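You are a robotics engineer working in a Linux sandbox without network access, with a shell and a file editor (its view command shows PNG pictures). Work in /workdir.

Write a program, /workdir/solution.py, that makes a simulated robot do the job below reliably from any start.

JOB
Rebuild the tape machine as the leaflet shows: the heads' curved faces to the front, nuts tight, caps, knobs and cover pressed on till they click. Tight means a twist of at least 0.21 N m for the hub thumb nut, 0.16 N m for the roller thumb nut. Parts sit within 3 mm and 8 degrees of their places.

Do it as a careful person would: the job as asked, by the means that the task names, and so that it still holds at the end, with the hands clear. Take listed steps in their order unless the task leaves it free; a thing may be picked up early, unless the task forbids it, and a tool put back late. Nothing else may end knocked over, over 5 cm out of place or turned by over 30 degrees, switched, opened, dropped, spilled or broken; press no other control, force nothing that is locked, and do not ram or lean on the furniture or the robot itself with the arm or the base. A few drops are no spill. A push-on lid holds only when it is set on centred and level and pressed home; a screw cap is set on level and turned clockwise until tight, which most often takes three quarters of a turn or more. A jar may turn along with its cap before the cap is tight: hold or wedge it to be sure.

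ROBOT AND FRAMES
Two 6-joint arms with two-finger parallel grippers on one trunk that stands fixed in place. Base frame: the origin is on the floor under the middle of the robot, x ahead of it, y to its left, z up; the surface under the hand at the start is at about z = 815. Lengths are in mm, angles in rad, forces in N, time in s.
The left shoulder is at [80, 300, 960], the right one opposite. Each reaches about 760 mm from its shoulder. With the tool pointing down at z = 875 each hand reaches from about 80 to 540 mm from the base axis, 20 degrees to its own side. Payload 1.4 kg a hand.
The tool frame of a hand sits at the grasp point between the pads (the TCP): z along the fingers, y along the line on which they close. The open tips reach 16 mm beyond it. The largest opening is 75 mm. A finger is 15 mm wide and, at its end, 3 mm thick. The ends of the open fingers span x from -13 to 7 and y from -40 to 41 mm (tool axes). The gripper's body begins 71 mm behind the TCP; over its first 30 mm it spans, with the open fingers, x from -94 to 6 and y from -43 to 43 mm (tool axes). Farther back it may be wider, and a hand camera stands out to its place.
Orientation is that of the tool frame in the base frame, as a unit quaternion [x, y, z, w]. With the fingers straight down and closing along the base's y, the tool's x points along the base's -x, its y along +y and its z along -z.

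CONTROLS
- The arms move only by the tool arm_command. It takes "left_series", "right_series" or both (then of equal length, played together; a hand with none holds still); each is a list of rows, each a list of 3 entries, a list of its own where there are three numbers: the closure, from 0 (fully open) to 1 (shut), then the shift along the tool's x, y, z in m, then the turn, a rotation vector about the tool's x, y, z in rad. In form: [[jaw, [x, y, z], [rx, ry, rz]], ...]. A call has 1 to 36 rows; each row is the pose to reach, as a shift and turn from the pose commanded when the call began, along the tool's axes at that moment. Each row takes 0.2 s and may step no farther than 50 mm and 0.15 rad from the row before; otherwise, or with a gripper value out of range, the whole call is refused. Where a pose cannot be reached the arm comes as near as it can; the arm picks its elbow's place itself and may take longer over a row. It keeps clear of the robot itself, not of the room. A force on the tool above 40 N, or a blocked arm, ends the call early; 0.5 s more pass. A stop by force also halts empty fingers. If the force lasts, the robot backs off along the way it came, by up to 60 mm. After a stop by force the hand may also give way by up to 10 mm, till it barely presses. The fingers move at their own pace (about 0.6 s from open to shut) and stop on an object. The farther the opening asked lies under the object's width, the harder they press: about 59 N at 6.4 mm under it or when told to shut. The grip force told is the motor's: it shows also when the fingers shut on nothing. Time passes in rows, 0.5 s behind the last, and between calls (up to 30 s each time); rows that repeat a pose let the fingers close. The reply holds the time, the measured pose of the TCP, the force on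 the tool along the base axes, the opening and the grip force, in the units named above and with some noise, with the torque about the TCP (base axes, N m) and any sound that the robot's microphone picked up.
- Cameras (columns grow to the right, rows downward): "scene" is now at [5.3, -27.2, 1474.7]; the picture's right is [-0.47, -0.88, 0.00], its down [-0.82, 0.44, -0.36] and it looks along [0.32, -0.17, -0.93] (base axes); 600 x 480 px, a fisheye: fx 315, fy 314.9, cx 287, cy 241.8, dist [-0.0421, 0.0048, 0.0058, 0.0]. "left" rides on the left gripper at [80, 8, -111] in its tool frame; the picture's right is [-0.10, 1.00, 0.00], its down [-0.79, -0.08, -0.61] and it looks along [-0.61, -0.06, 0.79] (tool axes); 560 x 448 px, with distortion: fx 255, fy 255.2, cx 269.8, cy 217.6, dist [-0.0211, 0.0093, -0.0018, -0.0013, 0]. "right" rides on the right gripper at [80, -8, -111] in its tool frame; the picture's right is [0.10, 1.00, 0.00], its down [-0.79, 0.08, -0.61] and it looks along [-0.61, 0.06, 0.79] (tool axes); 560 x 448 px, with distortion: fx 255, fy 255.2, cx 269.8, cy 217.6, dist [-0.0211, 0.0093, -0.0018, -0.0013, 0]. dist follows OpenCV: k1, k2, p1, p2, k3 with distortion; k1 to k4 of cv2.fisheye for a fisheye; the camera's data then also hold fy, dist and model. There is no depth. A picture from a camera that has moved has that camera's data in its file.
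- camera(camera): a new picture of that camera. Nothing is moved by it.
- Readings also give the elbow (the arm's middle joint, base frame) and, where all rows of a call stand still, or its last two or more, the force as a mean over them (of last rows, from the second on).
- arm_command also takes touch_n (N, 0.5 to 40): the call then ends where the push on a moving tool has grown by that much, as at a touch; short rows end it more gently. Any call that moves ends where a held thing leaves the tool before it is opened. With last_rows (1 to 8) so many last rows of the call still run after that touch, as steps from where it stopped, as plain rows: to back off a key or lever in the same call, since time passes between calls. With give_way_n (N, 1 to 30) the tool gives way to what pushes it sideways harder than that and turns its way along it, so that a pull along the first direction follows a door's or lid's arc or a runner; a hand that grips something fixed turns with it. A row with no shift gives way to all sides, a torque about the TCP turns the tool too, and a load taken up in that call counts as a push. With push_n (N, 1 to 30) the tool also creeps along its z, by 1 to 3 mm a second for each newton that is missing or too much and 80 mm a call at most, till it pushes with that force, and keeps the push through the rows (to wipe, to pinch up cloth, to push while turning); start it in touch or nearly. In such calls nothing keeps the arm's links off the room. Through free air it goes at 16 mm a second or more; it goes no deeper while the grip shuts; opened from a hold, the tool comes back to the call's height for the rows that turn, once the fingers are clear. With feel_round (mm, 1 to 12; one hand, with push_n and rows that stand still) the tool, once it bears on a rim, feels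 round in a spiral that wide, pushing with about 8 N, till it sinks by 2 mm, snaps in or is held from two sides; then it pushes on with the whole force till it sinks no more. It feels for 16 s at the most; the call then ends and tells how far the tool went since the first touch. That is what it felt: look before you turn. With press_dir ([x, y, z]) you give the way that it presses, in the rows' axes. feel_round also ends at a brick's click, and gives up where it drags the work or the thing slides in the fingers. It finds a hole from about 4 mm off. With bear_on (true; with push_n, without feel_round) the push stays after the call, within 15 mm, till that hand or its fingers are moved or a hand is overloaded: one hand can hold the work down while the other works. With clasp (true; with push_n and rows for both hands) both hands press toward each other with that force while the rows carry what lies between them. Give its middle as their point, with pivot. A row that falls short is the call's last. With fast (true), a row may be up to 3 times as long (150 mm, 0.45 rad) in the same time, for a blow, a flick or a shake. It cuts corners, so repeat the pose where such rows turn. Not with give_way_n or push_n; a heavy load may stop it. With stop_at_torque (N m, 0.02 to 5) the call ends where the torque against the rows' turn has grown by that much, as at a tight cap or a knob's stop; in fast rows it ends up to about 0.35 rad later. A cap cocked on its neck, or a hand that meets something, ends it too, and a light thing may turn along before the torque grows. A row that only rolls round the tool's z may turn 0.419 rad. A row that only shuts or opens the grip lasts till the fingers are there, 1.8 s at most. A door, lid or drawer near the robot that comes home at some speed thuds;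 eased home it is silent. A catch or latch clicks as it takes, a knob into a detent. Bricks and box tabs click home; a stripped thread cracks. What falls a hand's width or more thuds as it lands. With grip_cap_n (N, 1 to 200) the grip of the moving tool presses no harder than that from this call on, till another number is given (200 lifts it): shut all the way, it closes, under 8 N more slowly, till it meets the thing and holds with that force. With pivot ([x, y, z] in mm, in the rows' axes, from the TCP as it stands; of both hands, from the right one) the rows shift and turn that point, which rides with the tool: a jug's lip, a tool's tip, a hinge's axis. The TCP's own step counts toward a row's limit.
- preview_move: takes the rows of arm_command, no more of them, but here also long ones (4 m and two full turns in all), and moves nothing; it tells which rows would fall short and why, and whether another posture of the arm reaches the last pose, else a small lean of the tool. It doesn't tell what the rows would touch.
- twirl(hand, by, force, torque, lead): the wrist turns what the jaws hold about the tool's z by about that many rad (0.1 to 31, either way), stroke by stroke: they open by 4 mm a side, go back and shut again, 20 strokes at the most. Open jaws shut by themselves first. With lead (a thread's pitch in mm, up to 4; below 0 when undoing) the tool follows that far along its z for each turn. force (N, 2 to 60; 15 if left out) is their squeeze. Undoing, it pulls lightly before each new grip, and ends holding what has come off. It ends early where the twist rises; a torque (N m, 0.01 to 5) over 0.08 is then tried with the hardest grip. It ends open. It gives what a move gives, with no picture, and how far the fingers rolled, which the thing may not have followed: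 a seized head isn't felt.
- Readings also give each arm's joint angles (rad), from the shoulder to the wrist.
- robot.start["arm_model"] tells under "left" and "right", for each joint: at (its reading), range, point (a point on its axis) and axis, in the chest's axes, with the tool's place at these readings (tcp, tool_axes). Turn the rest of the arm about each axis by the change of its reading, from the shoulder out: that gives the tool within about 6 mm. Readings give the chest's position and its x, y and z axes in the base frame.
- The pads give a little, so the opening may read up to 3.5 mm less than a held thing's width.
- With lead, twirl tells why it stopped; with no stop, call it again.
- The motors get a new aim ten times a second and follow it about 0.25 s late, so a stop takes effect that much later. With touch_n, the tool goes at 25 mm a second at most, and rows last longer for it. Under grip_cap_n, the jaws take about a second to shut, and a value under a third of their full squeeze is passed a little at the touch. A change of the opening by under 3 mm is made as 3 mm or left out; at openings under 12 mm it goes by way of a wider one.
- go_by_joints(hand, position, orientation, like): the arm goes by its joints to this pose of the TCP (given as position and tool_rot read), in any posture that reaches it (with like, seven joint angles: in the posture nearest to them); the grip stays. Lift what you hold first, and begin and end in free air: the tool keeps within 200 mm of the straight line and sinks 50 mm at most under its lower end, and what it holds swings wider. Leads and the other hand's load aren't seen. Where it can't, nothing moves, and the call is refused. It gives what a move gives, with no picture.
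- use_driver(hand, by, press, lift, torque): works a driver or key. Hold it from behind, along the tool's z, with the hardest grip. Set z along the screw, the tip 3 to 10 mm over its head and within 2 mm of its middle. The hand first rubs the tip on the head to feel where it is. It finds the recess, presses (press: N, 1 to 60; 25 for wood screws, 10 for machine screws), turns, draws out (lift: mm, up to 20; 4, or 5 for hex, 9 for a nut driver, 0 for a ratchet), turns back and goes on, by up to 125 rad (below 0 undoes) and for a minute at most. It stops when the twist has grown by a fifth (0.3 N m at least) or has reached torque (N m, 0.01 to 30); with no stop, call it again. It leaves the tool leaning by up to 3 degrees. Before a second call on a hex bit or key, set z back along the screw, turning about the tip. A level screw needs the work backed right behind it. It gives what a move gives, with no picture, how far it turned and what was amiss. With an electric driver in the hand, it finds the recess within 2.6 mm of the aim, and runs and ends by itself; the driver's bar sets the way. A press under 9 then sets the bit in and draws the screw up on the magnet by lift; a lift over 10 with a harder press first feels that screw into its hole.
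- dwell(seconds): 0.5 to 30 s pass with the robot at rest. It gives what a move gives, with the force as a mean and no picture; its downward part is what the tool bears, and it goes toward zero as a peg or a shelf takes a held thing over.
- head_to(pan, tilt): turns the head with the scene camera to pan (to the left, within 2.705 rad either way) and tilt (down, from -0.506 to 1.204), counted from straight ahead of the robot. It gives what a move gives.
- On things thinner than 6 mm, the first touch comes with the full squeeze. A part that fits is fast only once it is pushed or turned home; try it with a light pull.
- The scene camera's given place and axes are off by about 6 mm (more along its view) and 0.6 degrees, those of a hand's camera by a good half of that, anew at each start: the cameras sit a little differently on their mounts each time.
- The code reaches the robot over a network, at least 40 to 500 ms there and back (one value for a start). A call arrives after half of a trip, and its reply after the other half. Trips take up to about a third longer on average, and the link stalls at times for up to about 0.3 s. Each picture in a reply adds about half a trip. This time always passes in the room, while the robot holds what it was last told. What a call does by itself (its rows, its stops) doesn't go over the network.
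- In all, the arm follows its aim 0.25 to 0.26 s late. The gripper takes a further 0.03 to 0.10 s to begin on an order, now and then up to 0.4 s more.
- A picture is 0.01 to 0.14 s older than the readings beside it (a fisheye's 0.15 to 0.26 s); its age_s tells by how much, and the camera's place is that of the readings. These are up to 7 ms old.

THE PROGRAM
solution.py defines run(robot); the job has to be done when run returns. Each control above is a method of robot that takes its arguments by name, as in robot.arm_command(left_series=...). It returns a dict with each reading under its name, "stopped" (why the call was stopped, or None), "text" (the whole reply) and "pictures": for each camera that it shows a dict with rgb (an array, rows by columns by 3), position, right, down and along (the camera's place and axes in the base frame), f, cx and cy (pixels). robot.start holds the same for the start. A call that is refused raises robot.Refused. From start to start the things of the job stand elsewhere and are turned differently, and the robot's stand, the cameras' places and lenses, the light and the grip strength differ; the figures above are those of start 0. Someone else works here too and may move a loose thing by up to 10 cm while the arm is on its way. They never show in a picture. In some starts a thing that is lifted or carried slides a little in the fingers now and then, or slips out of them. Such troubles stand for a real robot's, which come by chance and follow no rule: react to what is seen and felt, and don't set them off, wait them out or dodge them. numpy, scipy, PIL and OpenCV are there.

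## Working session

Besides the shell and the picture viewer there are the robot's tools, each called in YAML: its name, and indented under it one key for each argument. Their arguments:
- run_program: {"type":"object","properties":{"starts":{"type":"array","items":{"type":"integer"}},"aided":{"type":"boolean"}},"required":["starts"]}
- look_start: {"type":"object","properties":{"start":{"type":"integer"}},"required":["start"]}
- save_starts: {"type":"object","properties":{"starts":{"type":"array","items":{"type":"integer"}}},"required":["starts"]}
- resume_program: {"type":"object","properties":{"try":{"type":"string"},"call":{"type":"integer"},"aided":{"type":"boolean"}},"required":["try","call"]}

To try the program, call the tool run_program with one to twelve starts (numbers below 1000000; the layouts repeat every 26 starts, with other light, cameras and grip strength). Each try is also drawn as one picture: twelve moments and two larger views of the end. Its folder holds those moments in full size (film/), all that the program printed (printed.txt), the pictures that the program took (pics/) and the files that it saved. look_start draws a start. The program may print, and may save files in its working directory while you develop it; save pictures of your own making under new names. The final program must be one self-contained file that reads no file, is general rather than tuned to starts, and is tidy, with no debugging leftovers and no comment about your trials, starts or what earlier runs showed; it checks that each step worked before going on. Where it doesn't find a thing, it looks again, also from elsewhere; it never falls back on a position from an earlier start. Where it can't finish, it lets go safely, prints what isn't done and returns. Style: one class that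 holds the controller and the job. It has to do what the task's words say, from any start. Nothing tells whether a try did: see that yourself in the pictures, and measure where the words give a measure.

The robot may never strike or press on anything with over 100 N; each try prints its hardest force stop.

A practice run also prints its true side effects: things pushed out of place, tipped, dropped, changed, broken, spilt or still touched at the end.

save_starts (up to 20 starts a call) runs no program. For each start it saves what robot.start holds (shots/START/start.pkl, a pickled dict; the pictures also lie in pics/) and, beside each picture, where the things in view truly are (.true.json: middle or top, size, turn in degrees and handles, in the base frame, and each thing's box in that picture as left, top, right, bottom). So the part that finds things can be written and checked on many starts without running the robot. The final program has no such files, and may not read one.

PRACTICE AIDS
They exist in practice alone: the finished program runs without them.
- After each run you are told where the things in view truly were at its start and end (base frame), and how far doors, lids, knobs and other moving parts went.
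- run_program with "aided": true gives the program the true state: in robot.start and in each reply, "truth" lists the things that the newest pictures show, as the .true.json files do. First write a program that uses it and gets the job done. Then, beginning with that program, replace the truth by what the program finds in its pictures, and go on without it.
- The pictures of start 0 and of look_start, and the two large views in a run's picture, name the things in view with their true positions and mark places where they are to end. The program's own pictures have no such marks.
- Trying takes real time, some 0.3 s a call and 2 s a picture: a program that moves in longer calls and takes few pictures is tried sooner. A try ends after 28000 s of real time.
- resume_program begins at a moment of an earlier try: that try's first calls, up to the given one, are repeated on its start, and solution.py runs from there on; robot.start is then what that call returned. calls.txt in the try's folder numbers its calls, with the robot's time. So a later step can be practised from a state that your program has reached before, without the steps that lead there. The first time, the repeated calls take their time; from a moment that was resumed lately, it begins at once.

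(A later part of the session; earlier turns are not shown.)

```bash
cd /workdir/dev; wc -l src/*; ls ../runs | tail -5
```

```text
   148 src/10_head.py
   158 src/20_geom.py
   171 src/30_cam.py
   299 src/40_models.py
   248 src/45_find.py
   284 src/50_class.py
   213 src/55_see.py
   212 src/60_plan.py
   465 src/70_act.py
   179 src/75_rake.py
   148 src/80_job.py
  2525 total
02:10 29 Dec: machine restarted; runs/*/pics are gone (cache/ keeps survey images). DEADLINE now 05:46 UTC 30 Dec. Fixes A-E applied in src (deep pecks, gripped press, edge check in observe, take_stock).
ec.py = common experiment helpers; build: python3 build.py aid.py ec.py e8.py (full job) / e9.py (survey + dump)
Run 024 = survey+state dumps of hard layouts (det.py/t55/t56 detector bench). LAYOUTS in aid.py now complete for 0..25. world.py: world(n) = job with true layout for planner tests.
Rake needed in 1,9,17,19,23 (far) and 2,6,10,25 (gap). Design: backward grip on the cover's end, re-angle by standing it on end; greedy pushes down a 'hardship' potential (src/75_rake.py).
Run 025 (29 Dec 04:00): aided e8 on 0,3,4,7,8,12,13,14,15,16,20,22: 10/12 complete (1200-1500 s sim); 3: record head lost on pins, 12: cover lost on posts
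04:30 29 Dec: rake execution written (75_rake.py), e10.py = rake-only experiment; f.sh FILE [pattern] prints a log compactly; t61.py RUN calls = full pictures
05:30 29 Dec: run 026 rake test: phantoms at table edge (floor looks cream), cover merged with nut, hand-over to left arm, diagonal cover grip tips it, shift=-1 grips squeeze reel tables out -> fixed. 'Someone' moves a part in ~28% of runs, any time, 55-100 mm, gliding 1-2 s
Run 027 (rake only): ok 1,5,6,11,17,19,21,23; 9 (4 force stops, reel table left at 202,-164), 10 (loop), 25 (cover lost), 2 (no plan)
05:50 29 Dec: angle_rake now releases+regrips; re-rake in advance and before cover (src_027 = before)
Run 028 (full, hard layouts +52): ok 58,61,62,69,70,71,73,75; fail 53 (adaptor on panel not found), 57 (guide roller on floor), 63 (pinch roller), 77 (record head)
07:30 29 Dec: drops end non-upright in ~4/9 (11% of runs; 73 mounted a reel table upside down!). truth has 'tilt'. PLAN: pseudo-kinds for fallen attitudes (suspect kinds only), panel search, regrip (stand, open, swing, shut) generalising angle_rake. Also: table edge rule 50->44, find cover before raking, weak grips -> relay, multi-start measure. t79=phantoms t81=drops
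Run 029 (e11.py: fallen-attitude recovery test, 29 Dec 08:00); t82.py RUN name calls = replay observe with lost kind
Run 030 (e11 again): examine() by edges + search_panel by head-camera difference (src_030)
030_start22
030_start3
030_start4
030_start7
030_start8
```

```bash
cd /workdir/dev; cat src/80_job*
```

```text
    # -------------------------------------------------------------------------------------------------------- the job

    def get_ready(self):
        """Find the machine and the parts, and let each arm learn its errors from pictures of the deck."""
        for arm in self.arms.values():
            self.follow(arm, np.linspace(arm.angles, self.parking_angles(arm), 25)[1:])
        self.find_deck()
        self.survey_with_head()
        for arm in self.arms.values():
            self.use(arm)
            foot = carried(arm.base, arm.foot[None])[0] * (1, 1, 0)
            distance, bearing = np.linalg.norm(foot), np.arctan2(-foot[1], -foot[0])
            for out, height, turn, pitch in ((480, 150, 0, 0.3), (440, 120, -0.7, 0.1), (400, 120, 0.7, -0.1)):
                place = foot * (1 - min(out, distance + (out - 480) * 0.75) / distance) + height * UP
                tools = pose(place, tool_axes(bearing + turn * arm.side, pitch + np.arange(10) * 0.06))
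                self.travel(arm, tools[np.argmax(joint_room(arm, angles_for(arm, tools)) > 0.03)])
                self.observe(self.look(arm))
            if len(arm.sightings) < 2:
                raise Trouble(f"the {arm.hand} hand's camera does not see the deck")

    def choose(self, kind, seats):
        """The part and the seat to go on with.  Where one is missing, look for it first."""
        if len(self.loose_parts(kind)) < (len(seats) if kind in self.lost else 1):
            self.take_stock(kind)

        def cost(part, seat):
            if part.seat is not None:
                return -np.inf if part.seat is seat else np.inf
            side = seat[1, 3] - np.mean([other[1, 3] for other in seats])
            return (-side * part.pose[1, 3] / 100 + 100 * part.moves - 300 * min(part.sharpness, 0.3)
                    + 150 * (self.working.side * carried(self.deck, part.pose[None, :3, 3])[0, 1] < 0))

        return min(((part, seat) for part in self.loose_parts(kind) for seat in seats), key=lambda pair: cost(*pair))

    def advance(self, part, seat):
        """Take a part one move nearer to being fitted."""
        if self.holder():
            self.stow(self.holder())
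            return
        kind, off = part.kind, (part.pose - seat)[:3, 3]
        on_post = part.seat is seat and np.hypot(*off[:2]) < 1.5 and off[2] < (2.8 if kind is COVER else entry_height(seat) - 1)
        if on_post and kind.fit == "screw":
            part.seated = self.tighten(part)
            return
        if on_post and kind.fit == "click" and part.failures < 3:
            part.failures += 1
            part.seated = self.press_home(part)
            return
        if self.in_doubt(part):
            self.examine(part)
            return
        plan = self.plan_move(part, seat)
        say('==',kind.name,kind.attitude[2,:3].round().astype(int) if kind is not kind.upright else '',self.robot.t,len(self.robot.log),part.pose[:2,3].round(),plan.direct,plan.pick and (plan.pick.arm.hand,round(plan.pick.cost,1),round(plan.cost,1),'pitch',pitch_of(plan.pick.hold).round(1),'blind'*bool(plan.pick.blind))) #DBG
        if plan.pick is None:
            part.moves += 1
            self.observe(self.look_at(part))
            if part.seat is None:
                part.handy, part.failures = False, 0
                self.clear_awkward_parts()
            raise Trouble(f"no hand could take hold of the {kind.name}")
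        if not self.approach(part, plan.pick):
            say('  changed',part.kind.name,part.pose[:2,3].round()) #DBG
            return
        self.pick_up(part, plan.pick)
        arm = plan.pick.arm
        if not plan.direct:
            self.put_down(arm, plan.frame)
        elif kind is not kind.upright:
            part.kind, part.in_hand, part.suspect = kind.upright, part.in_hand @ kind.attitude, True
            self.stow(arm)
        elif arm.opening < arm.width - 4 and not part.moves:
            self.stow(arm)
        else:
            self.set_on_post(arm, seat)
            part.failures = 0
            part.seated = self.sits_home(arm, part) and (kind.fit == "loose" or kind.fit == "click" and self.clicked)

    def free_hand(self, arm, keep, **options):
        """Stand a part that is still held in a safe place, unless it is of the kind to keep, and let go of anything else."""
        part = arm.load
        self.send(arm, arm.aim[None], may_stop=True)
        if part and arm.opening < 5:
            arm.load = None
            self.forget(part, part.pose, self.tool(arm))
        elif part and part.kind is not keep:
            for seat in pose(SEATS[part.kind.name]):
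                above = (self.held_pose(arm) - seat)[:3, 3]
                if np.hypot(*above[:2]) < 15 and above[2] < entry_height(seat) + 5:
                    self.move_straight(arm, raised(self.relaxed(arm), entry_height(seat) + 20 - above[2]), 12)
            self.stow(arm, **options)
        elif not part and arm.jaw == 0 and arm.opening > 5:
            self.set_jaw(arm, arm.opening + 9, wait=False)
            self.move_straight(arm, raised(self.aimed(arm), 25), 15)

    def recover(self, trouble, keep=None, **options):
        """Get ready to go on after a mishap."""
        if trouble:
            print(f"Trying again: {trouble}.")
        for arm in self.arms.values():
            for _ in range(3):
                with suppress(Trouble):
                    self.free_hand(arm, keep, **options)
                    break

    def fit_all(self, kind, seats):
        """Fit the parts of one kind, trying again after each mishap."""
        for _ in range(20 * len(seats)):
            part, seat = self.choose(kind, seats)
            try:
                self.advance(part, seat)
            except Trouble as trouble:
                say('  TROUBLE',self.robot.t,trouble) #DBG
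                if part.in_hand is not None:
                    part.suspect = True
                    self.lost.add(kind)
                self.recover(trouble)
            if part.seated:
                seats = [other for other in seats if other is not seat]
            if not seats:
                return
        raise Trouble(f"a {kind.name} could not be fitted")

    def do_step(self, name, places, height):
        """One step of the leaflet.  Before the cover is given up as a rake, all that is left is looked over once more."""
        if KINDS[name] is COVER:
            self.survey_with_head()
            self.clear_awkward_parts()
        self.fit_all(KINDS[name], [pose((*place, height)) for place in places])

    def run(self):
        steps = list(LEAFLET_STEPS)
        try:
            self.get_ready()
            self.clear_awkward_parts()
            while steps:
                self.do_step(*steps[0])
                steps.pop(0)
            print("The tape machine is rebuilt.")
        except Trouble as trouble:
            print(f"Stopped: {trouble}.  Not done: {', '.join(name for name, _, _ in steps)}.")
        for arm in self.arms.values():
            with suppress(Trouble):
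                self.park(arm)


def run(robot):
    TapeMachineJob(robot).run()
```

```bash
cd /workdir/dev; cat src/75_rake.py
```

```text
    # ------------------------------------------------------------------------------------------------- awkward parts
    # Some parts stand where no hand can grip them: far behind the deck, or in the gap before it.  They are pushed into
    # the open with the head cover, held by one end, before anything is fitted.

    def awkwardness(self, kind, places):
        """How far places on the table are from the open ground beside the deck, where a hand has room and reach."""
        behind_tabs = (places[:, 0] > DECK_HALF[0]) * np.clip((150 - np.abs(places[:, 1])) / 15, 0, 1)
        return (np.maximum(DECK_HALF[1] + 75 - np.abs(places[:, 1]), 0) + 2 * np.maximum(self.reaches(places).min(0) - 630, 0)
                + np.maximum(220 - carried(self.deck, places)[:, 0], 0) + 6 * behind_tabs * np.maximum(146 + kind.radius - places[:, 0], 0))

    def rake_holds(self):
        """Each hand with each hold that it could have on the rake, and what a push is worth after getting that hold."""
        options = [(arm, inverse(arm.load.in_hand), 1.0) for arm in self.arms.values() if arm.load]
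        return options + [(arm, rake_hold(pitch), 0.7 if arm.load else 0.6 if pitch == RAKE_PITCHES[0] else 0.45)
                          for arm in self.arms.values() for pitch in RAKE_PITCHES]

    def best_push(self, part):
        """The straight push with the head cover that helps a part most, or None.

        As a last resort the cover may brush along the robot's shelf, to get into the narrowest of gaps.
        """
        kind, cover, best = part.kind, self.loose_parts(COVER)[0], Record(score=0.0, arm=None)
        solids = [solid for solid in self.solids(without=part) if solid not in part_solids(cover.kind, cover.pose)]
        narrow = part.failures > 1
        solids[solids.index(self.shelf)] = np.subtract(self.shelf, (0, 0, 0, narrow * (2 + part.failures), 0, 0, 0, 0))
        stances, costs = rake_stances(kind, np.zeros(1), np.arange(-12, 13)) if narrow else rake_stances(kind)
        lengths = np.arange(0, 301, 15.0)
        for turn in about(2, HEADINGS):
            way = turn[:, 0]
            places = part.pose[:3, 3] + np.outer(lengths, way)
            gaps = distances(places + 2 * UP, [solid for solid in solids if solid[7] > TABLE], 60) - (kind.box or [kind.radius])[0]
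            free = (gaps > min(gaps[0], 6) - 1.5) & self.on_table(places, 25 - 15 * narrow)
            gains = self.awkwardness(kind, places[:1]) - self.awkwardness(kind, places) - 0.2 * lengths
            gains = gains[:np.argmin(np.r_[True, free[1:], False])]
            for arm, hold, worth in self.rake_holds():
                load = carried(inverse(hold), part_hull(COVER))
                starts = pose(places[0] - way * (kind.radius + RAKE_LEAD), turn) @ stances @ hold
                alive, least = np.flatnonzero(worth * gains.max() / (1 + 0.12 * costs) > best.score), np.full(len(starts), 7.0)
                for i, move in [(0, height * UP) for height in (0, 30, 60 + 20 * narrow)] + [(i, way * (lengths[i] + RAKE_LEAD)) for i in range(1, len(gains))]:
                    angles = angles_for(arm, pose(move) @ starts[alive])
                    angles, alive = (a[joint_room(arm, angles) > 0.02] for a in (angles, alive))
                    if len(alive):
                        near = solids + part_solids(kind, part.pose) * (i == 0)
                        least[alive] = np.minimum(least[alive], self.clearance(arm, angles, RAKE_WIDTH, near, load, 7, 1 - 5 * narrow))
                        alive = alive[least[alive] > 1]
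                    if not len(alive):
                        break
                    scores = worth * (gains[i] - 8) / (1 + 0.12 * costs[alive] + 0.03 * (7 - least[alive]) ** 2)
                    if scores.max() > best.score:
                        j = alive[np.argmax(scores)]
                        best = Record(score=scores.max(), arm=arm, hold=hold, ready=worth == 1, way=way, length=min(lengths[i], 135),
                                      frame=starts[j] @ inverse(hold), gap=least[j], rise=80 if narrow else 30)
        return best if best.arm else None

    def rake_costs(self, arm, frames, solids, pitch=RAKE_PITCHES[0]):
        """What it costs a hand to take the cover, lying at each of some poses, by the one end and by the other."""
        tools = (frames[:, None] @ pose(axes=about(2, [0, np.pi])) @ rake_hold(pitch)).reshape(-1, 4, 4)
        return self.rate(arm, tools, np.tile(35 * UP, (len(tools), 1)), RAKE_WIDTH + 14, solids).reshape(-1, 2)

    def take_rake(self, arm):
        """Make one move toward having the head cover in a hand, held by its end."""
        cover = self.loose_parts(COVER)[0]
        if cover.in_hand is not None:
            self.stow(self.holder(), raker=arm)
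            return
        if cover.kind is not COVER or self.in_doubt(cover):
            self.advance(cover, pose(SEATS[COVER.name][0]))
            return
        costs = self.rake_costs(arm, cover.pose[None], self.solids(without=cover))[0]
        say('== rake',arm.hand,self.robot.t,len(self.robot.log),cover.pose[:3,3].round(),costs.min()) #DBG
        if costs.min() > 9 + 4 * cover.moves:
            self.set_aside(cover, raker=arm)
            return
        cover.pose = cover.pose @ pose(axes=about(2, np.pi * np.argmin(costs)))
        pick = Record(arm=arm, hold=rake_hold(RAKE_PITCHES[0]), out=35 * UP, width=RAKE_WIDTH, opening=RAKE_WIDTH + 14,
                      blind=False, shift=0, square=True)
        if self.approach(cover, pick):
            self.pick_up(cover, pick)

    def push_part(self, part, push):
        """Let the rake down behind a part, push that along the table, and look where it has got to."""
        arm, cover, planned = push.arm, push.arm.load, part.pose
        self.use(arm)
        self.travel(arm, raised(push.frame @ push.hold, push.rise + 5))
        view = self.look(arm)
        self.check_hold(view)
        self.observe(view)
        start = pose((part.pose - planned)[:3, 3]) @ push.frame @ inverse(cover.in_hand)
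        if part not in self.parts or np.linalg.norm((start - push.frame @ push.hold)[:3, 3]) > 4 + push.gap:
            return
        self.settle(arm, raised(start, push.rise), 1.5)
        self.shift(arm, start, 10)
        if self.distance_to(arm, start) > 4:
            self.shift(arm, start, 10)
        say('  lowered',(start-self.tool(arm))[:3,3],arm.force) #DBG
        lowered = self.distance_to(arm, start) < 7
        for length in np.linspace(0, push.length + RAKE_LEAD, 2 + int(push.length / 40)) if lowered else ():
            self.shift(arm, pose(push.way * length) @ start, 10)
            part.pose = pose(push.way * max(length - RAKE_LEAD, 0)) @ planned
            say('  pushed',length,(pose(push.way*length)@start-self.tool(arm))[:3,3],arm.force) #DBG
            if self.distance_to(arm, pose(push.way * length) @ start) > 10:
                break
        self.move_straight(arm, pose(12 * UP - 5 * lowered * push.way) @ self.relaxed(arm), 10, wait=False)
        part.sharpness = 0.0
        view = self.look_at(part, arm)
        self.measure_held(view, cover)
        self.observe(view)
        say('  now',part in self.parts,part.kind.name,part.pose[:2,3].round(),self.check(part)) #DBG
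        if not lowered:
            raise Trouble(f"the head cover did not come down behind the {part.kind.name}")
        if np.linalg.norm((part.pose - planned)[:3, 3]) > 25:
            part.failures = 0

    def set_aside(self, part, **options):
        """Move a part to a waiting place."""
        picks = self.picks(part.kind, part.pose, self.solids(without=part))
        plan = self.relay_move(part, picks, pose(SEATS[part.kind.name][0]), **options)
        say('== aside',part.kind.name,self.robot.t,len(self.robot.log),part.pose[:2,3].round(),plan.pick and (plan.pick.arm.hand,round(plan.pick.cost,1),round(plan.cost,1),plan.frame[:3,3])) #DBG
        if plan.pick is None:
            raise Trouble(f"no hand can take hold of the {part.kind.name}")
        if self.approach(part, plan.pick):
            self.pick_up(part, plan.pick)
            self.put_down(plan.pick.arm, plan.frame)

    def bring_out(self, part):
        """Make one move toward having an awkward part in the open."""
        holder = self.holder()
        if self.in_doubt(part):
            self.examine(part)
            return
        if part.sharpness < 0.6:
            self.observe(self.look_at(part))
            part.sharpness = max(part.sharpness, 0.6)
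            return
        if not holder and part.failures < 2 and self.picks(part.kind, part.pose, self.solids(without=part), 14):
            self.set_aside(part, panel=False)
            return
        if self.wanted(COVER) and not self.loose_parts(COVER):
            self.take_stock(COVER)
        push = part.kind.upright is not COVER and self.loose_parts(COVER) and self.best_push(part)
        say('== push',part.kind.name,self.robot.t,len(self.robot.log),part.pose[:2,3].round(),push and (push.arm.hand,pitch_of(push.hold).round(2),push.ready,push.way[:2],push.length,round(push.score),push.gap.round(1),push.frame[:3,1].round(2))) #DBG
        if push and push.ready:
            self.push_part(part, push)
        elif push and push.arm is holder:
            self.regrip(holder, -1, [pitch_of(push.hold) + QUARTER])
        elif push:
            self.take_rake(push.arm)
        else:
            part.failures += 1
            neighbours = [other for other in self.loose_parts(*KINDS.values()) if other is not part and other.handy
                          and other.in_hand is None and np.linalg.norm((other.pose - part.pose)[:3, 3]) < 130]
            if neighbours and part.failures > 1:
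                if holder:
                    self.stow(holder, panel=False)
                self.set_aside(min(neighbours, key=lambda other: np.linalg.norm((other.pose - part.pose)[:3, 3])), panel=False)

    def clear_awkward_parts(self):
        """Bring every part that no hand could take well at its turn into the open."""
        for _ in range(60):
            parts = [part for kind in KINDS.values() for part in self.loose_parts(kind)[:self.wanted(kind)]
                     if not part.handy and part.in_hand is None and part.seat is None and part.failures < 7]
            for part in parts:
                part.handy = bool(self.picks(part.kind, part.pose, self.solids_at_turn(part), HANDY_COST))
            part = min((part for part in parts if not part.handy), key=lambda part: part.failures, default=None)
            try:
                if part:
                    self.bring_out(part)
                elif any(len(self.loose_parts(kind)) < self.wanted(kind) for kind in KINDS.values()):
                    self.take_stock(*KINDS.values())
                else:
                    break
            except Trouble as trouble:
                say('  TROUBLE',self.robot.t,trouble) #DBG
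                if not part:
                    break
                part.failures += 1
                self.recover(trouble, keep=COVER)
        self.recover(None, panel=False)
```

```bash
cd /workdir/dev; cat src/70_act.py | head -250
```

```text
    # ------------------------------------------------------------------------------------------------------ measuring

    def fit_standing(self, view, part, frame, spreads, kind=None):
        """Fit a part that stands near a pose to a picture, with these doubts about its x, y, z and yaw."""
        kind = kind or part.kind
        edges = part_edges(kind, (inverse(frame) @ view.pose)[:3, 3])
        edges = edges[unblocked(carried(frame, edges[:, :3]), view.pose[:3, 3], self.solids(without=part), slack=6)]

        def frame_for(values):
            return pose(values[..., :3]) @ frame @ pose(axes=about(2, values[..., 3]))

        fit = fit_edges(view, lambda eye: edges, lambda values: swollen(frame_for(values), kind, values[..., 4]),
                        np.diag([*spreads[:3], spreads[3] if kind.box else 1e-3, SIZE_DOUBT]) ** 2,
                        reaches=(10, 7, 5, 3, 2, 2)[2 * (max(spreads) < 2.5):])
        fit.pose = frame_for(fit.values)
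        fit.merit = merit(view, kind, fit)
        return fit

    def measure(self, view, part, spread):
        """Correct a standing part's place, and the hand's height, by a picture.  Returns whether that shows it."""
        spreads = (spread, spread, np.clip(view.doubt[2], 0.4, 3.0), 0.15)
        turns = np.arange(12 if part.kind.upright is part.kind and part.kind.box and spread > 3 else 1) * np.pi / 6
        fit = max((self.fit_standing(view, part, part.pose @ pose(axes=about(2, turn)), spreads) for turn in turns),
                  key=lambda fit: fit.merit)
        if fit.share < 0.65 and fit.seen > 40:
            steps, rises = np.arange(-14, 15, 7), [0] if view.located else np.arange(-10, 11, 5)
            starts = pose(vectors(*np.meshgrid(steps, steps, rises)).reshape(-1, 3)) @ part.pose
            moved = max((self.fit_standing(view, part, start, (4, 4, spreads[2], 0.15)) for start in starts), key=lambda fit: fit.merit)
            fit = moved if moved.share > max(0.65, fit.share + 0.15) and moved.hits > fit.hits else fit
        say('  measure',view.call,view.located,view.doubt.round(1),(fit.pose-part.pose)[:3,3].round(1),fit.hits,fit.seen) #DBG
        if fit.share < 0.55 or fit.hits < 25:
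            return False
        level = pose((part.pose - fit.pose)[2, 3] * UP)
        part.pose, view.arm.offset = level @ fit.pose, level @ view.arm.offset
        return True

    def sits_home(self, arm, part):
        """Look how a part stands on its post, and return whether that is as it should."""
        kind, seat = part.kind, part.seat
        yaws = np.arange(4) * np.pi / 2 if kind.name in HEAD_HUES else [0.0]
        starts = seat @ pose(np.outer(np.arange(0, entry_height(seat) + 3, 3), UP)[:, None], about(2, yaws)).reshape(-1, 4, 4)
        for attempt in range(3):
            view = self.look_at(part, arm) if attempt else self.look(arm)
            fit, askew = (max((self.fit_standing(view, part, start, spreads) for start in starts), key=lambda fit: fit.merit)
                          for spreads in ((0.5, 0.5, 2, 0.03), (4, 4, 2, 0.12)))
            height = (fit.pose - seat)[2, 3]
            say('  height',view.call,view.located,height.round(1),'felt',(part.pose-seat)[2,3].round(1),fit.values[:2].round(1),heading_of(fit.pose).round(2),fit.hits,fit.seen,'askew',(askew.pose-seat)[:3,3].round(1),askew.hits,askew.seen,self.check(part)) #DBG
            if fit.share > max(0.55, askew.share - 0.2) and fit.hits >= 25:
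                part.pose = pose((*seat[:2, 3], fit.pose[2, 3]), fit.pose[:3, :3])
                return height < {"loose": 4.5, "click": 2.8 if kind.box else 3.5, "screw": 2.5}[kind.fit] and abs(heading_of(fit.pose)) < 0.5
            if attempt and view.located and askew.share > 0.65 and askew.hits >= 25:
                part.pose = askew.pose
                return False
        self.forget(part)
        raise Trouble(f"the {kind.name} is not seen on its post")

    def measure_held(self, view, part):
        """Fit a held part's pose in the hand to a picture.  It sits as it was gripped, unless that fits clearly worse."""
        kind, frame = part.kind, view.tool @ part.in_hand
        ahead = unit(np.cross(view.tool[:3, 1], frame[:3, 2]))
        middle = pose(carried(view.tool, PAD[None])[0], np.c_[ahead, np.cross(frame[:3, 2], ahead), frame[:3, 2]])

        def fitted(spreads, start=None, turn=0.0):
            def frame_for(values):
                return middle @ from_twist(values[..., :6]) @ inverse(middle) @ frame @ pose(axes=about(2, turn))

            fit = fit_edges(view, lambda eye: part_edges(kind, eye), lambda values: swollen(frame_for(values), kind, values[..., 6]),
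                            np.diag([*spreads, 0.03 if kind.box else 1e-3, SIZE_DOUBT]) ** 2, start, 0 * view.hidden, (6, 4, 3, 2, 2))
            fit.pose, fit.turn = frame_for(fit.values), turn
            return fit

        fit = max((fitted((1.5, 1.0, 1.2, 0.008, 0.01), turn=turn) for turn in np.arange(4 if kind.name in HEAD_HUES else 1) * np.pi / 2),
                  key=lambda fit: merit(view, kind, fit) * (0.7 if fit.turn else 1))
        if fit.share < 0.85 or np.linalg.norm(fit.values[:3]) > 2.5:
            slid = max((fitted((4.0, 1.0, 6.0, 0.008, 0.01), (x, 0, z, 0, 0, 0, 0), fit.turn)
                        for x in (0, -5, 5, -10, 10) for z in (0, -6, -12)), key=lambda fit: fit.hits)
            if slid.hits > fit.hits + 0.05 * fit.seen or slid.hits > 0.95 * fit.hits and slid.values[2] < -3:
                fit = slid
        if fit.share < 0.7:
            tilts = sorted(np.arange(-12, 13) * 0.09, key=abs)[:25 if kind is COVER else 9]
            tipped = max((fitted((3.0, 1.0, 4.0, 0.015, 0.3), (0, 0, z, 0, tilt, 0, 0), fit.turn) for z in (0, -6) for tilt in tilts),
                         key=lambda fit: fit.hits)
            if tipped.share > fit.share + 0.12:
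                fit = tipped
        say('  held',view.call,view.located,fit.values[:3].round(1),(fit.values[3:]*100).round(1),fit.hits,fit.seen,'TURNED'*bool(fit.turn)) #DBG
        if fit.share > 0.5:
            part.in_hand = inverse(view.tool) @ fit.pose
        return fit.share

    # ------------------------------------------------------------------------------------------------ moving one part

    def approach(self, part, pick):
        """Bring the open hand over a part and look at it.  Returns whether the grip that was planned still suits it."""
        arm, kind, planned = pick.arm, part.kind, part.pose

        def shows(view):
            coloured = self.sought(part) and part in self.observe(view)
            return part in self.parts and (self.measure(view, part, 4.0) or coloured)

        def inspect():
            for _ in range(2):
                if part in self.parts and shows(self.look_at(part, arm)):
                    return True
            self.forget(part)
            return False

        def unchanged():
            if kind is COVER and abs(heading_of(inverse(planned) @ part.pose)) > np.pi / 2:
                part.pose = part.pose @ pose(axes=about(2, np.pi))
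            change = to_twist(inverse(planned) @ part.pose)
            return part.kind is kind and np.linalg.norm(change[:3]) < 18 and abs(change[5]) < 0.3

        self.use(arm)
        if pick.blind and not (inspect() and unchanged()):
            return False
        arm.jaw = pick.opening
        self.travel(arm, pose(pick.out + 5 * UP) @ part.pose @ pick.hold)
        if not shows(self.look(arm)) and not pick.blind:
            if not (inspect() and unchanged()):
                return False
            arm.jaw = pick.opening
            self.travel(arm, pose(pick.out + 5 * UP) @ part.pose @ pick.hold)
            self.look(arm)
        if not (part in self.parts and unchanged()):
            return False
        way = angles_for(arm, pose(np.outer((0, 0.3, 0.6, 1), pick.out)) @ part.pose @ pick.hold)
        pick.gap = self.clearance(arm, way, pick.opening, self.solids(without=part)).min()
        return pick.gap > -part.moves and joint_room(arm, way).min() > 0

    def pick_up(self, part, pick):
        """Grip a part that the hand stands over, and begin to lift it."""
        arm, kind = pick.arm, part.kind
        room = min(pick.gap, (pick.opening - pick.width) / 2)
        self.settle(arm, pose(pick.out) @ part.pose @ pick.hold, np.clip(room - 3, 1.2, 3.0))
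        self.shift(arm, part.pose @ pick.hold)
        self.measure(self.look(arm), part, 2.0)
        goal = part.pose @ pick.hold
        say('  down',(goal - self.tool(arm))[:3, 3]) #DBG
        if 7 < self.distance_to(arm, goal) < 14:
            self.shift(arm, goal)
        if self.distance_to(arm, goal) > 7:
            self.move_straight(arm, pose(pick.out) @ self.relaxed(arm), 15)
            raise Trouble(f"the fingers did not come down round the {kind.name}")
        if self.distance_to(arm, goal) > 1.5:
            self.shift(arm, goal, wait=False)
        self.set_jaw(arm, 0)
        say('  grip',arm.opening,round(pick.width,1),(goal - self.tool(arm))[:3, 3]) #DBG
        if not (-4.5 - 4 * abs(pick.shift) < arm.opening - pick.width < 2.5
                or not (pick.square and kind is kind.upright) and arm.opening > 10):
            self.set_jaw(arm, pick.opening, wait=False)
            self.move_straight(arm, pose(pick.out) @ self.aimed(arm), 15)
            self.forget(part)
            raise Trouble(f"what the fingers met is not as wide as the {kind.name}")
        part.in_hand, part.handled, arm.load, arm.width = inverse(self.tool(arm)) @ part.pose, True, part, pick.width
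        part.in_hand[1, 3] = inverse(pick.hold)[1, 3]
        way = angles_for(arm, pose(np.outer((0.3, 0.6, 1), pick.out)) @ goal)
        if part.seat is not None:
            self.move_straight(arm, raised(self.aimed(arm), entry_height(part.seat) + 14 - (part.pose - part.seat)[2, 3]), 15, wait=False)
        elif self.clearance(arm, way, arm.opening, self.solids(), self.load_points(arm)).min() > 1:
            self.move_straight(arm, pose(pick.out) @ self.aimed(arm), 15, wait=False)
        part.seat = None

    def let_go(self, arm, part, frame):
        """Take the strain off the arm, open the fingers and draw them away upward."""
        self.move_straight(arm, raised(self.relaxed(arm), -1.0), 15, wait=False)
        self.set_jaw(arm, arm.opening + 9, wait=False)
        part.in_hand, part.pose, arm.load = None, frame, None
        self.move_straight(arm, raised(self.aimed(arm), part.kind.height + 5), 15)

    def put_down(self, arm, frame):
        """Stand the held part on the table or the panel."""
        part = arm.load
        self.travel(arm, raised(frame @ inverse(part.in_hand), 16))
        self.measure_held(self.look(arm), part)
        frame = frame @ pose(axes=about(2, np.round(heading_of(inverse(frame) @ self.held_pose(arm)) / (np.pi / 2)) * np.pi / 2))
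        self.shift(arm, raised(frame, -5) @ inverse(part.in_hand), 6)
        self.let_go(arm, part, pose((*self.held_pose(arm)[:2, 3], frame[2, 3]), frame[:3, :3]))
        part.moves, part.sharpness = part.moves + 1, 0.5

    def check_hold(self, view):
        part = view.arm.load
        if view.arm.opening < 5 or self.measure_held(view, part) < 0.45:
            raise Trouble(f"the {part.kind.name} does not sit well in the fingers")

    def regrip(self, arm, quarters, pitches):
        """Stand the held part, tipped by some quarter turns about the fingers' closing line; swing the opened hand round it
        to the first of some pitches that there is room for, and grip it again.

        Where the hand can't lean far enough, the part drops the last few degrees.
        """
        part, kind, solids, opening = arm.load, arm.load.kind, self.solids(), min(arm.width + 18, FULL_OPENING)
        across = part.in_hand[1, :3]
        lying = resting(kind, about(1, quarters * QUARTER) @ about(2, np.arctan2(across[0], across[1])))
        point = carried(lying, max(kind.height - 10, min(kind.height - 3, 12)) * UP[None])[0]
        if kind.box:
            point[2] = max(point[2], carried(lying, part_hull(kind))[:, 2].max() - 18.5)

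        def swing(tilt=0.0):
            first = lying @ inverse(part.in_hand)
            first = first @ pose(PAD, about(1, tilt * np.sign(pitch_of(first)))) @ pose(-PAD)
            rest = pose(point, tool_axes(0, np.linspace(pitch_of(first), pitch, 7)[1:])) @ pose(-PAD)
            return off_the_ground(np.concatenate([first[None], rest]), np.array([2.5, 7, 7, 7, 7, 6, 3.5]))

        spots = pose(self.free_spots(30, solids, self.tool(arm)[:3, 3], count=30)[:, None], about(2, HEADINGS[::2])).reshape(-1, 4, 4)
        tilts, outs = np.arange(1 if kind is COVER and quarters % 2 else 4) * 0.07, np.tile(20 * UP, (len(spots), 1))
        for pitch in pitches:
            costs = np.array([self.rate(arm, spots @ swing(tilt)[0], outs, opening, solids) + 25 * tilt for tilt in tilts])
            costs += self.rate(arm, spots @ swing()[-1], outs, opening, solids)
            if np.isfinite(costs).any():
                break
        else:
            raise Trouble(f"there is no room to turn the {kind.name}")
        tilt, spot = tilts[np.argmin(costs.min(1))], spots[np.argmin(costs.min(0))]
        say('== regrip',kind.name,arm.hand,self.robot.t,len(self.robot.log),quarters,pitch_of(lying@inverse(part.in_hand)).round(2),round(pitch,2),tilt,spot[:3,3].round(),costs.min()) #DBG
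        self.use(arm)
        self.travel(arm, raised(spot @ swing(tilt)[0], 16))
        self.measure_held(self.look(arm), part)
        self.shift(arm, raised(spot @ swing(tilt)[0], -5), 6)
        say('  touch',(self.tool(arm)-spot@swing(tilt)[0])[:3,3],arm.force) #DBG
        spot[:3, 3] += np.maximum((self.tool(arm) - spot @ swing(tilt)[0])[:3, 3], (-np.inf, -np.inf, -2))
        tools = spot @ swing(tilt)
        self.move_straight(arm, raised(self.relaxed(arm), -1.0), 15, wait=False)
        try:
            self.set_jaw(arm, opening)
            self.note_bias(arm)
            self.follow(arm, angles_for(arm, arm.bias @ tools[1:]), 16)
            self.settle(arm, tools[-1], 2.0)
        finally:
            self.set_jaw(arm, 0)
            part.in_hand = inverse(self.tool(arm)) @ spot @ lying
            part.in_hand[1, 3] = 0
        say('  swung',(self.tool(arm)-tools[-1])[:3,3],arm.force,arm.opening) #DBG
        self.move_straight(arm, raised(self.aimed(arm), 45), 12)
        self.check_hold(self.look(arm))

    def stow(self, arm, **options):
        """Stand the held part in a waiting place; first grip it anew till the fingers come from above."""
        part = arm.load
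        for _ in range(4):
            pitch = pitch_of(inverse(part.in_hand))
            if LEAST_PITCH < pitch < 0.75:
                break
            quarters = np.ceil((pitch - MOST_PITCH - 0.2) / QUARTER) if pitch > 0 else np.floor((pitch - LEAST_PITCH + 0.2) / QUARTER)
            farthest = (MOST_PITCH + 0.1 * (part.kind is COVER), 0.0, LEAST_PITCH)[int(np.sign(quarters)) + 1]
            self.regrip(arm, quarters, farthest * np.array([1, 0.8, 0.6, 0.3]) + (quarters == 0) * np.sign(pitch) * np.array([0, 0.2, 0.4, 0.6]))
        frames, onward = self.waiting_places(part, pose(SEATS[part.kind.name][0]), **options)
        put = self.best_put(arm, inverse(part.in_hand), arm.width, frames, part.kind.height + 10, self.solids(), onward)
        if put.cost == np.inf:
            raise Trouble(f"the hand reaches no free place for the {part.kind.name}")
```

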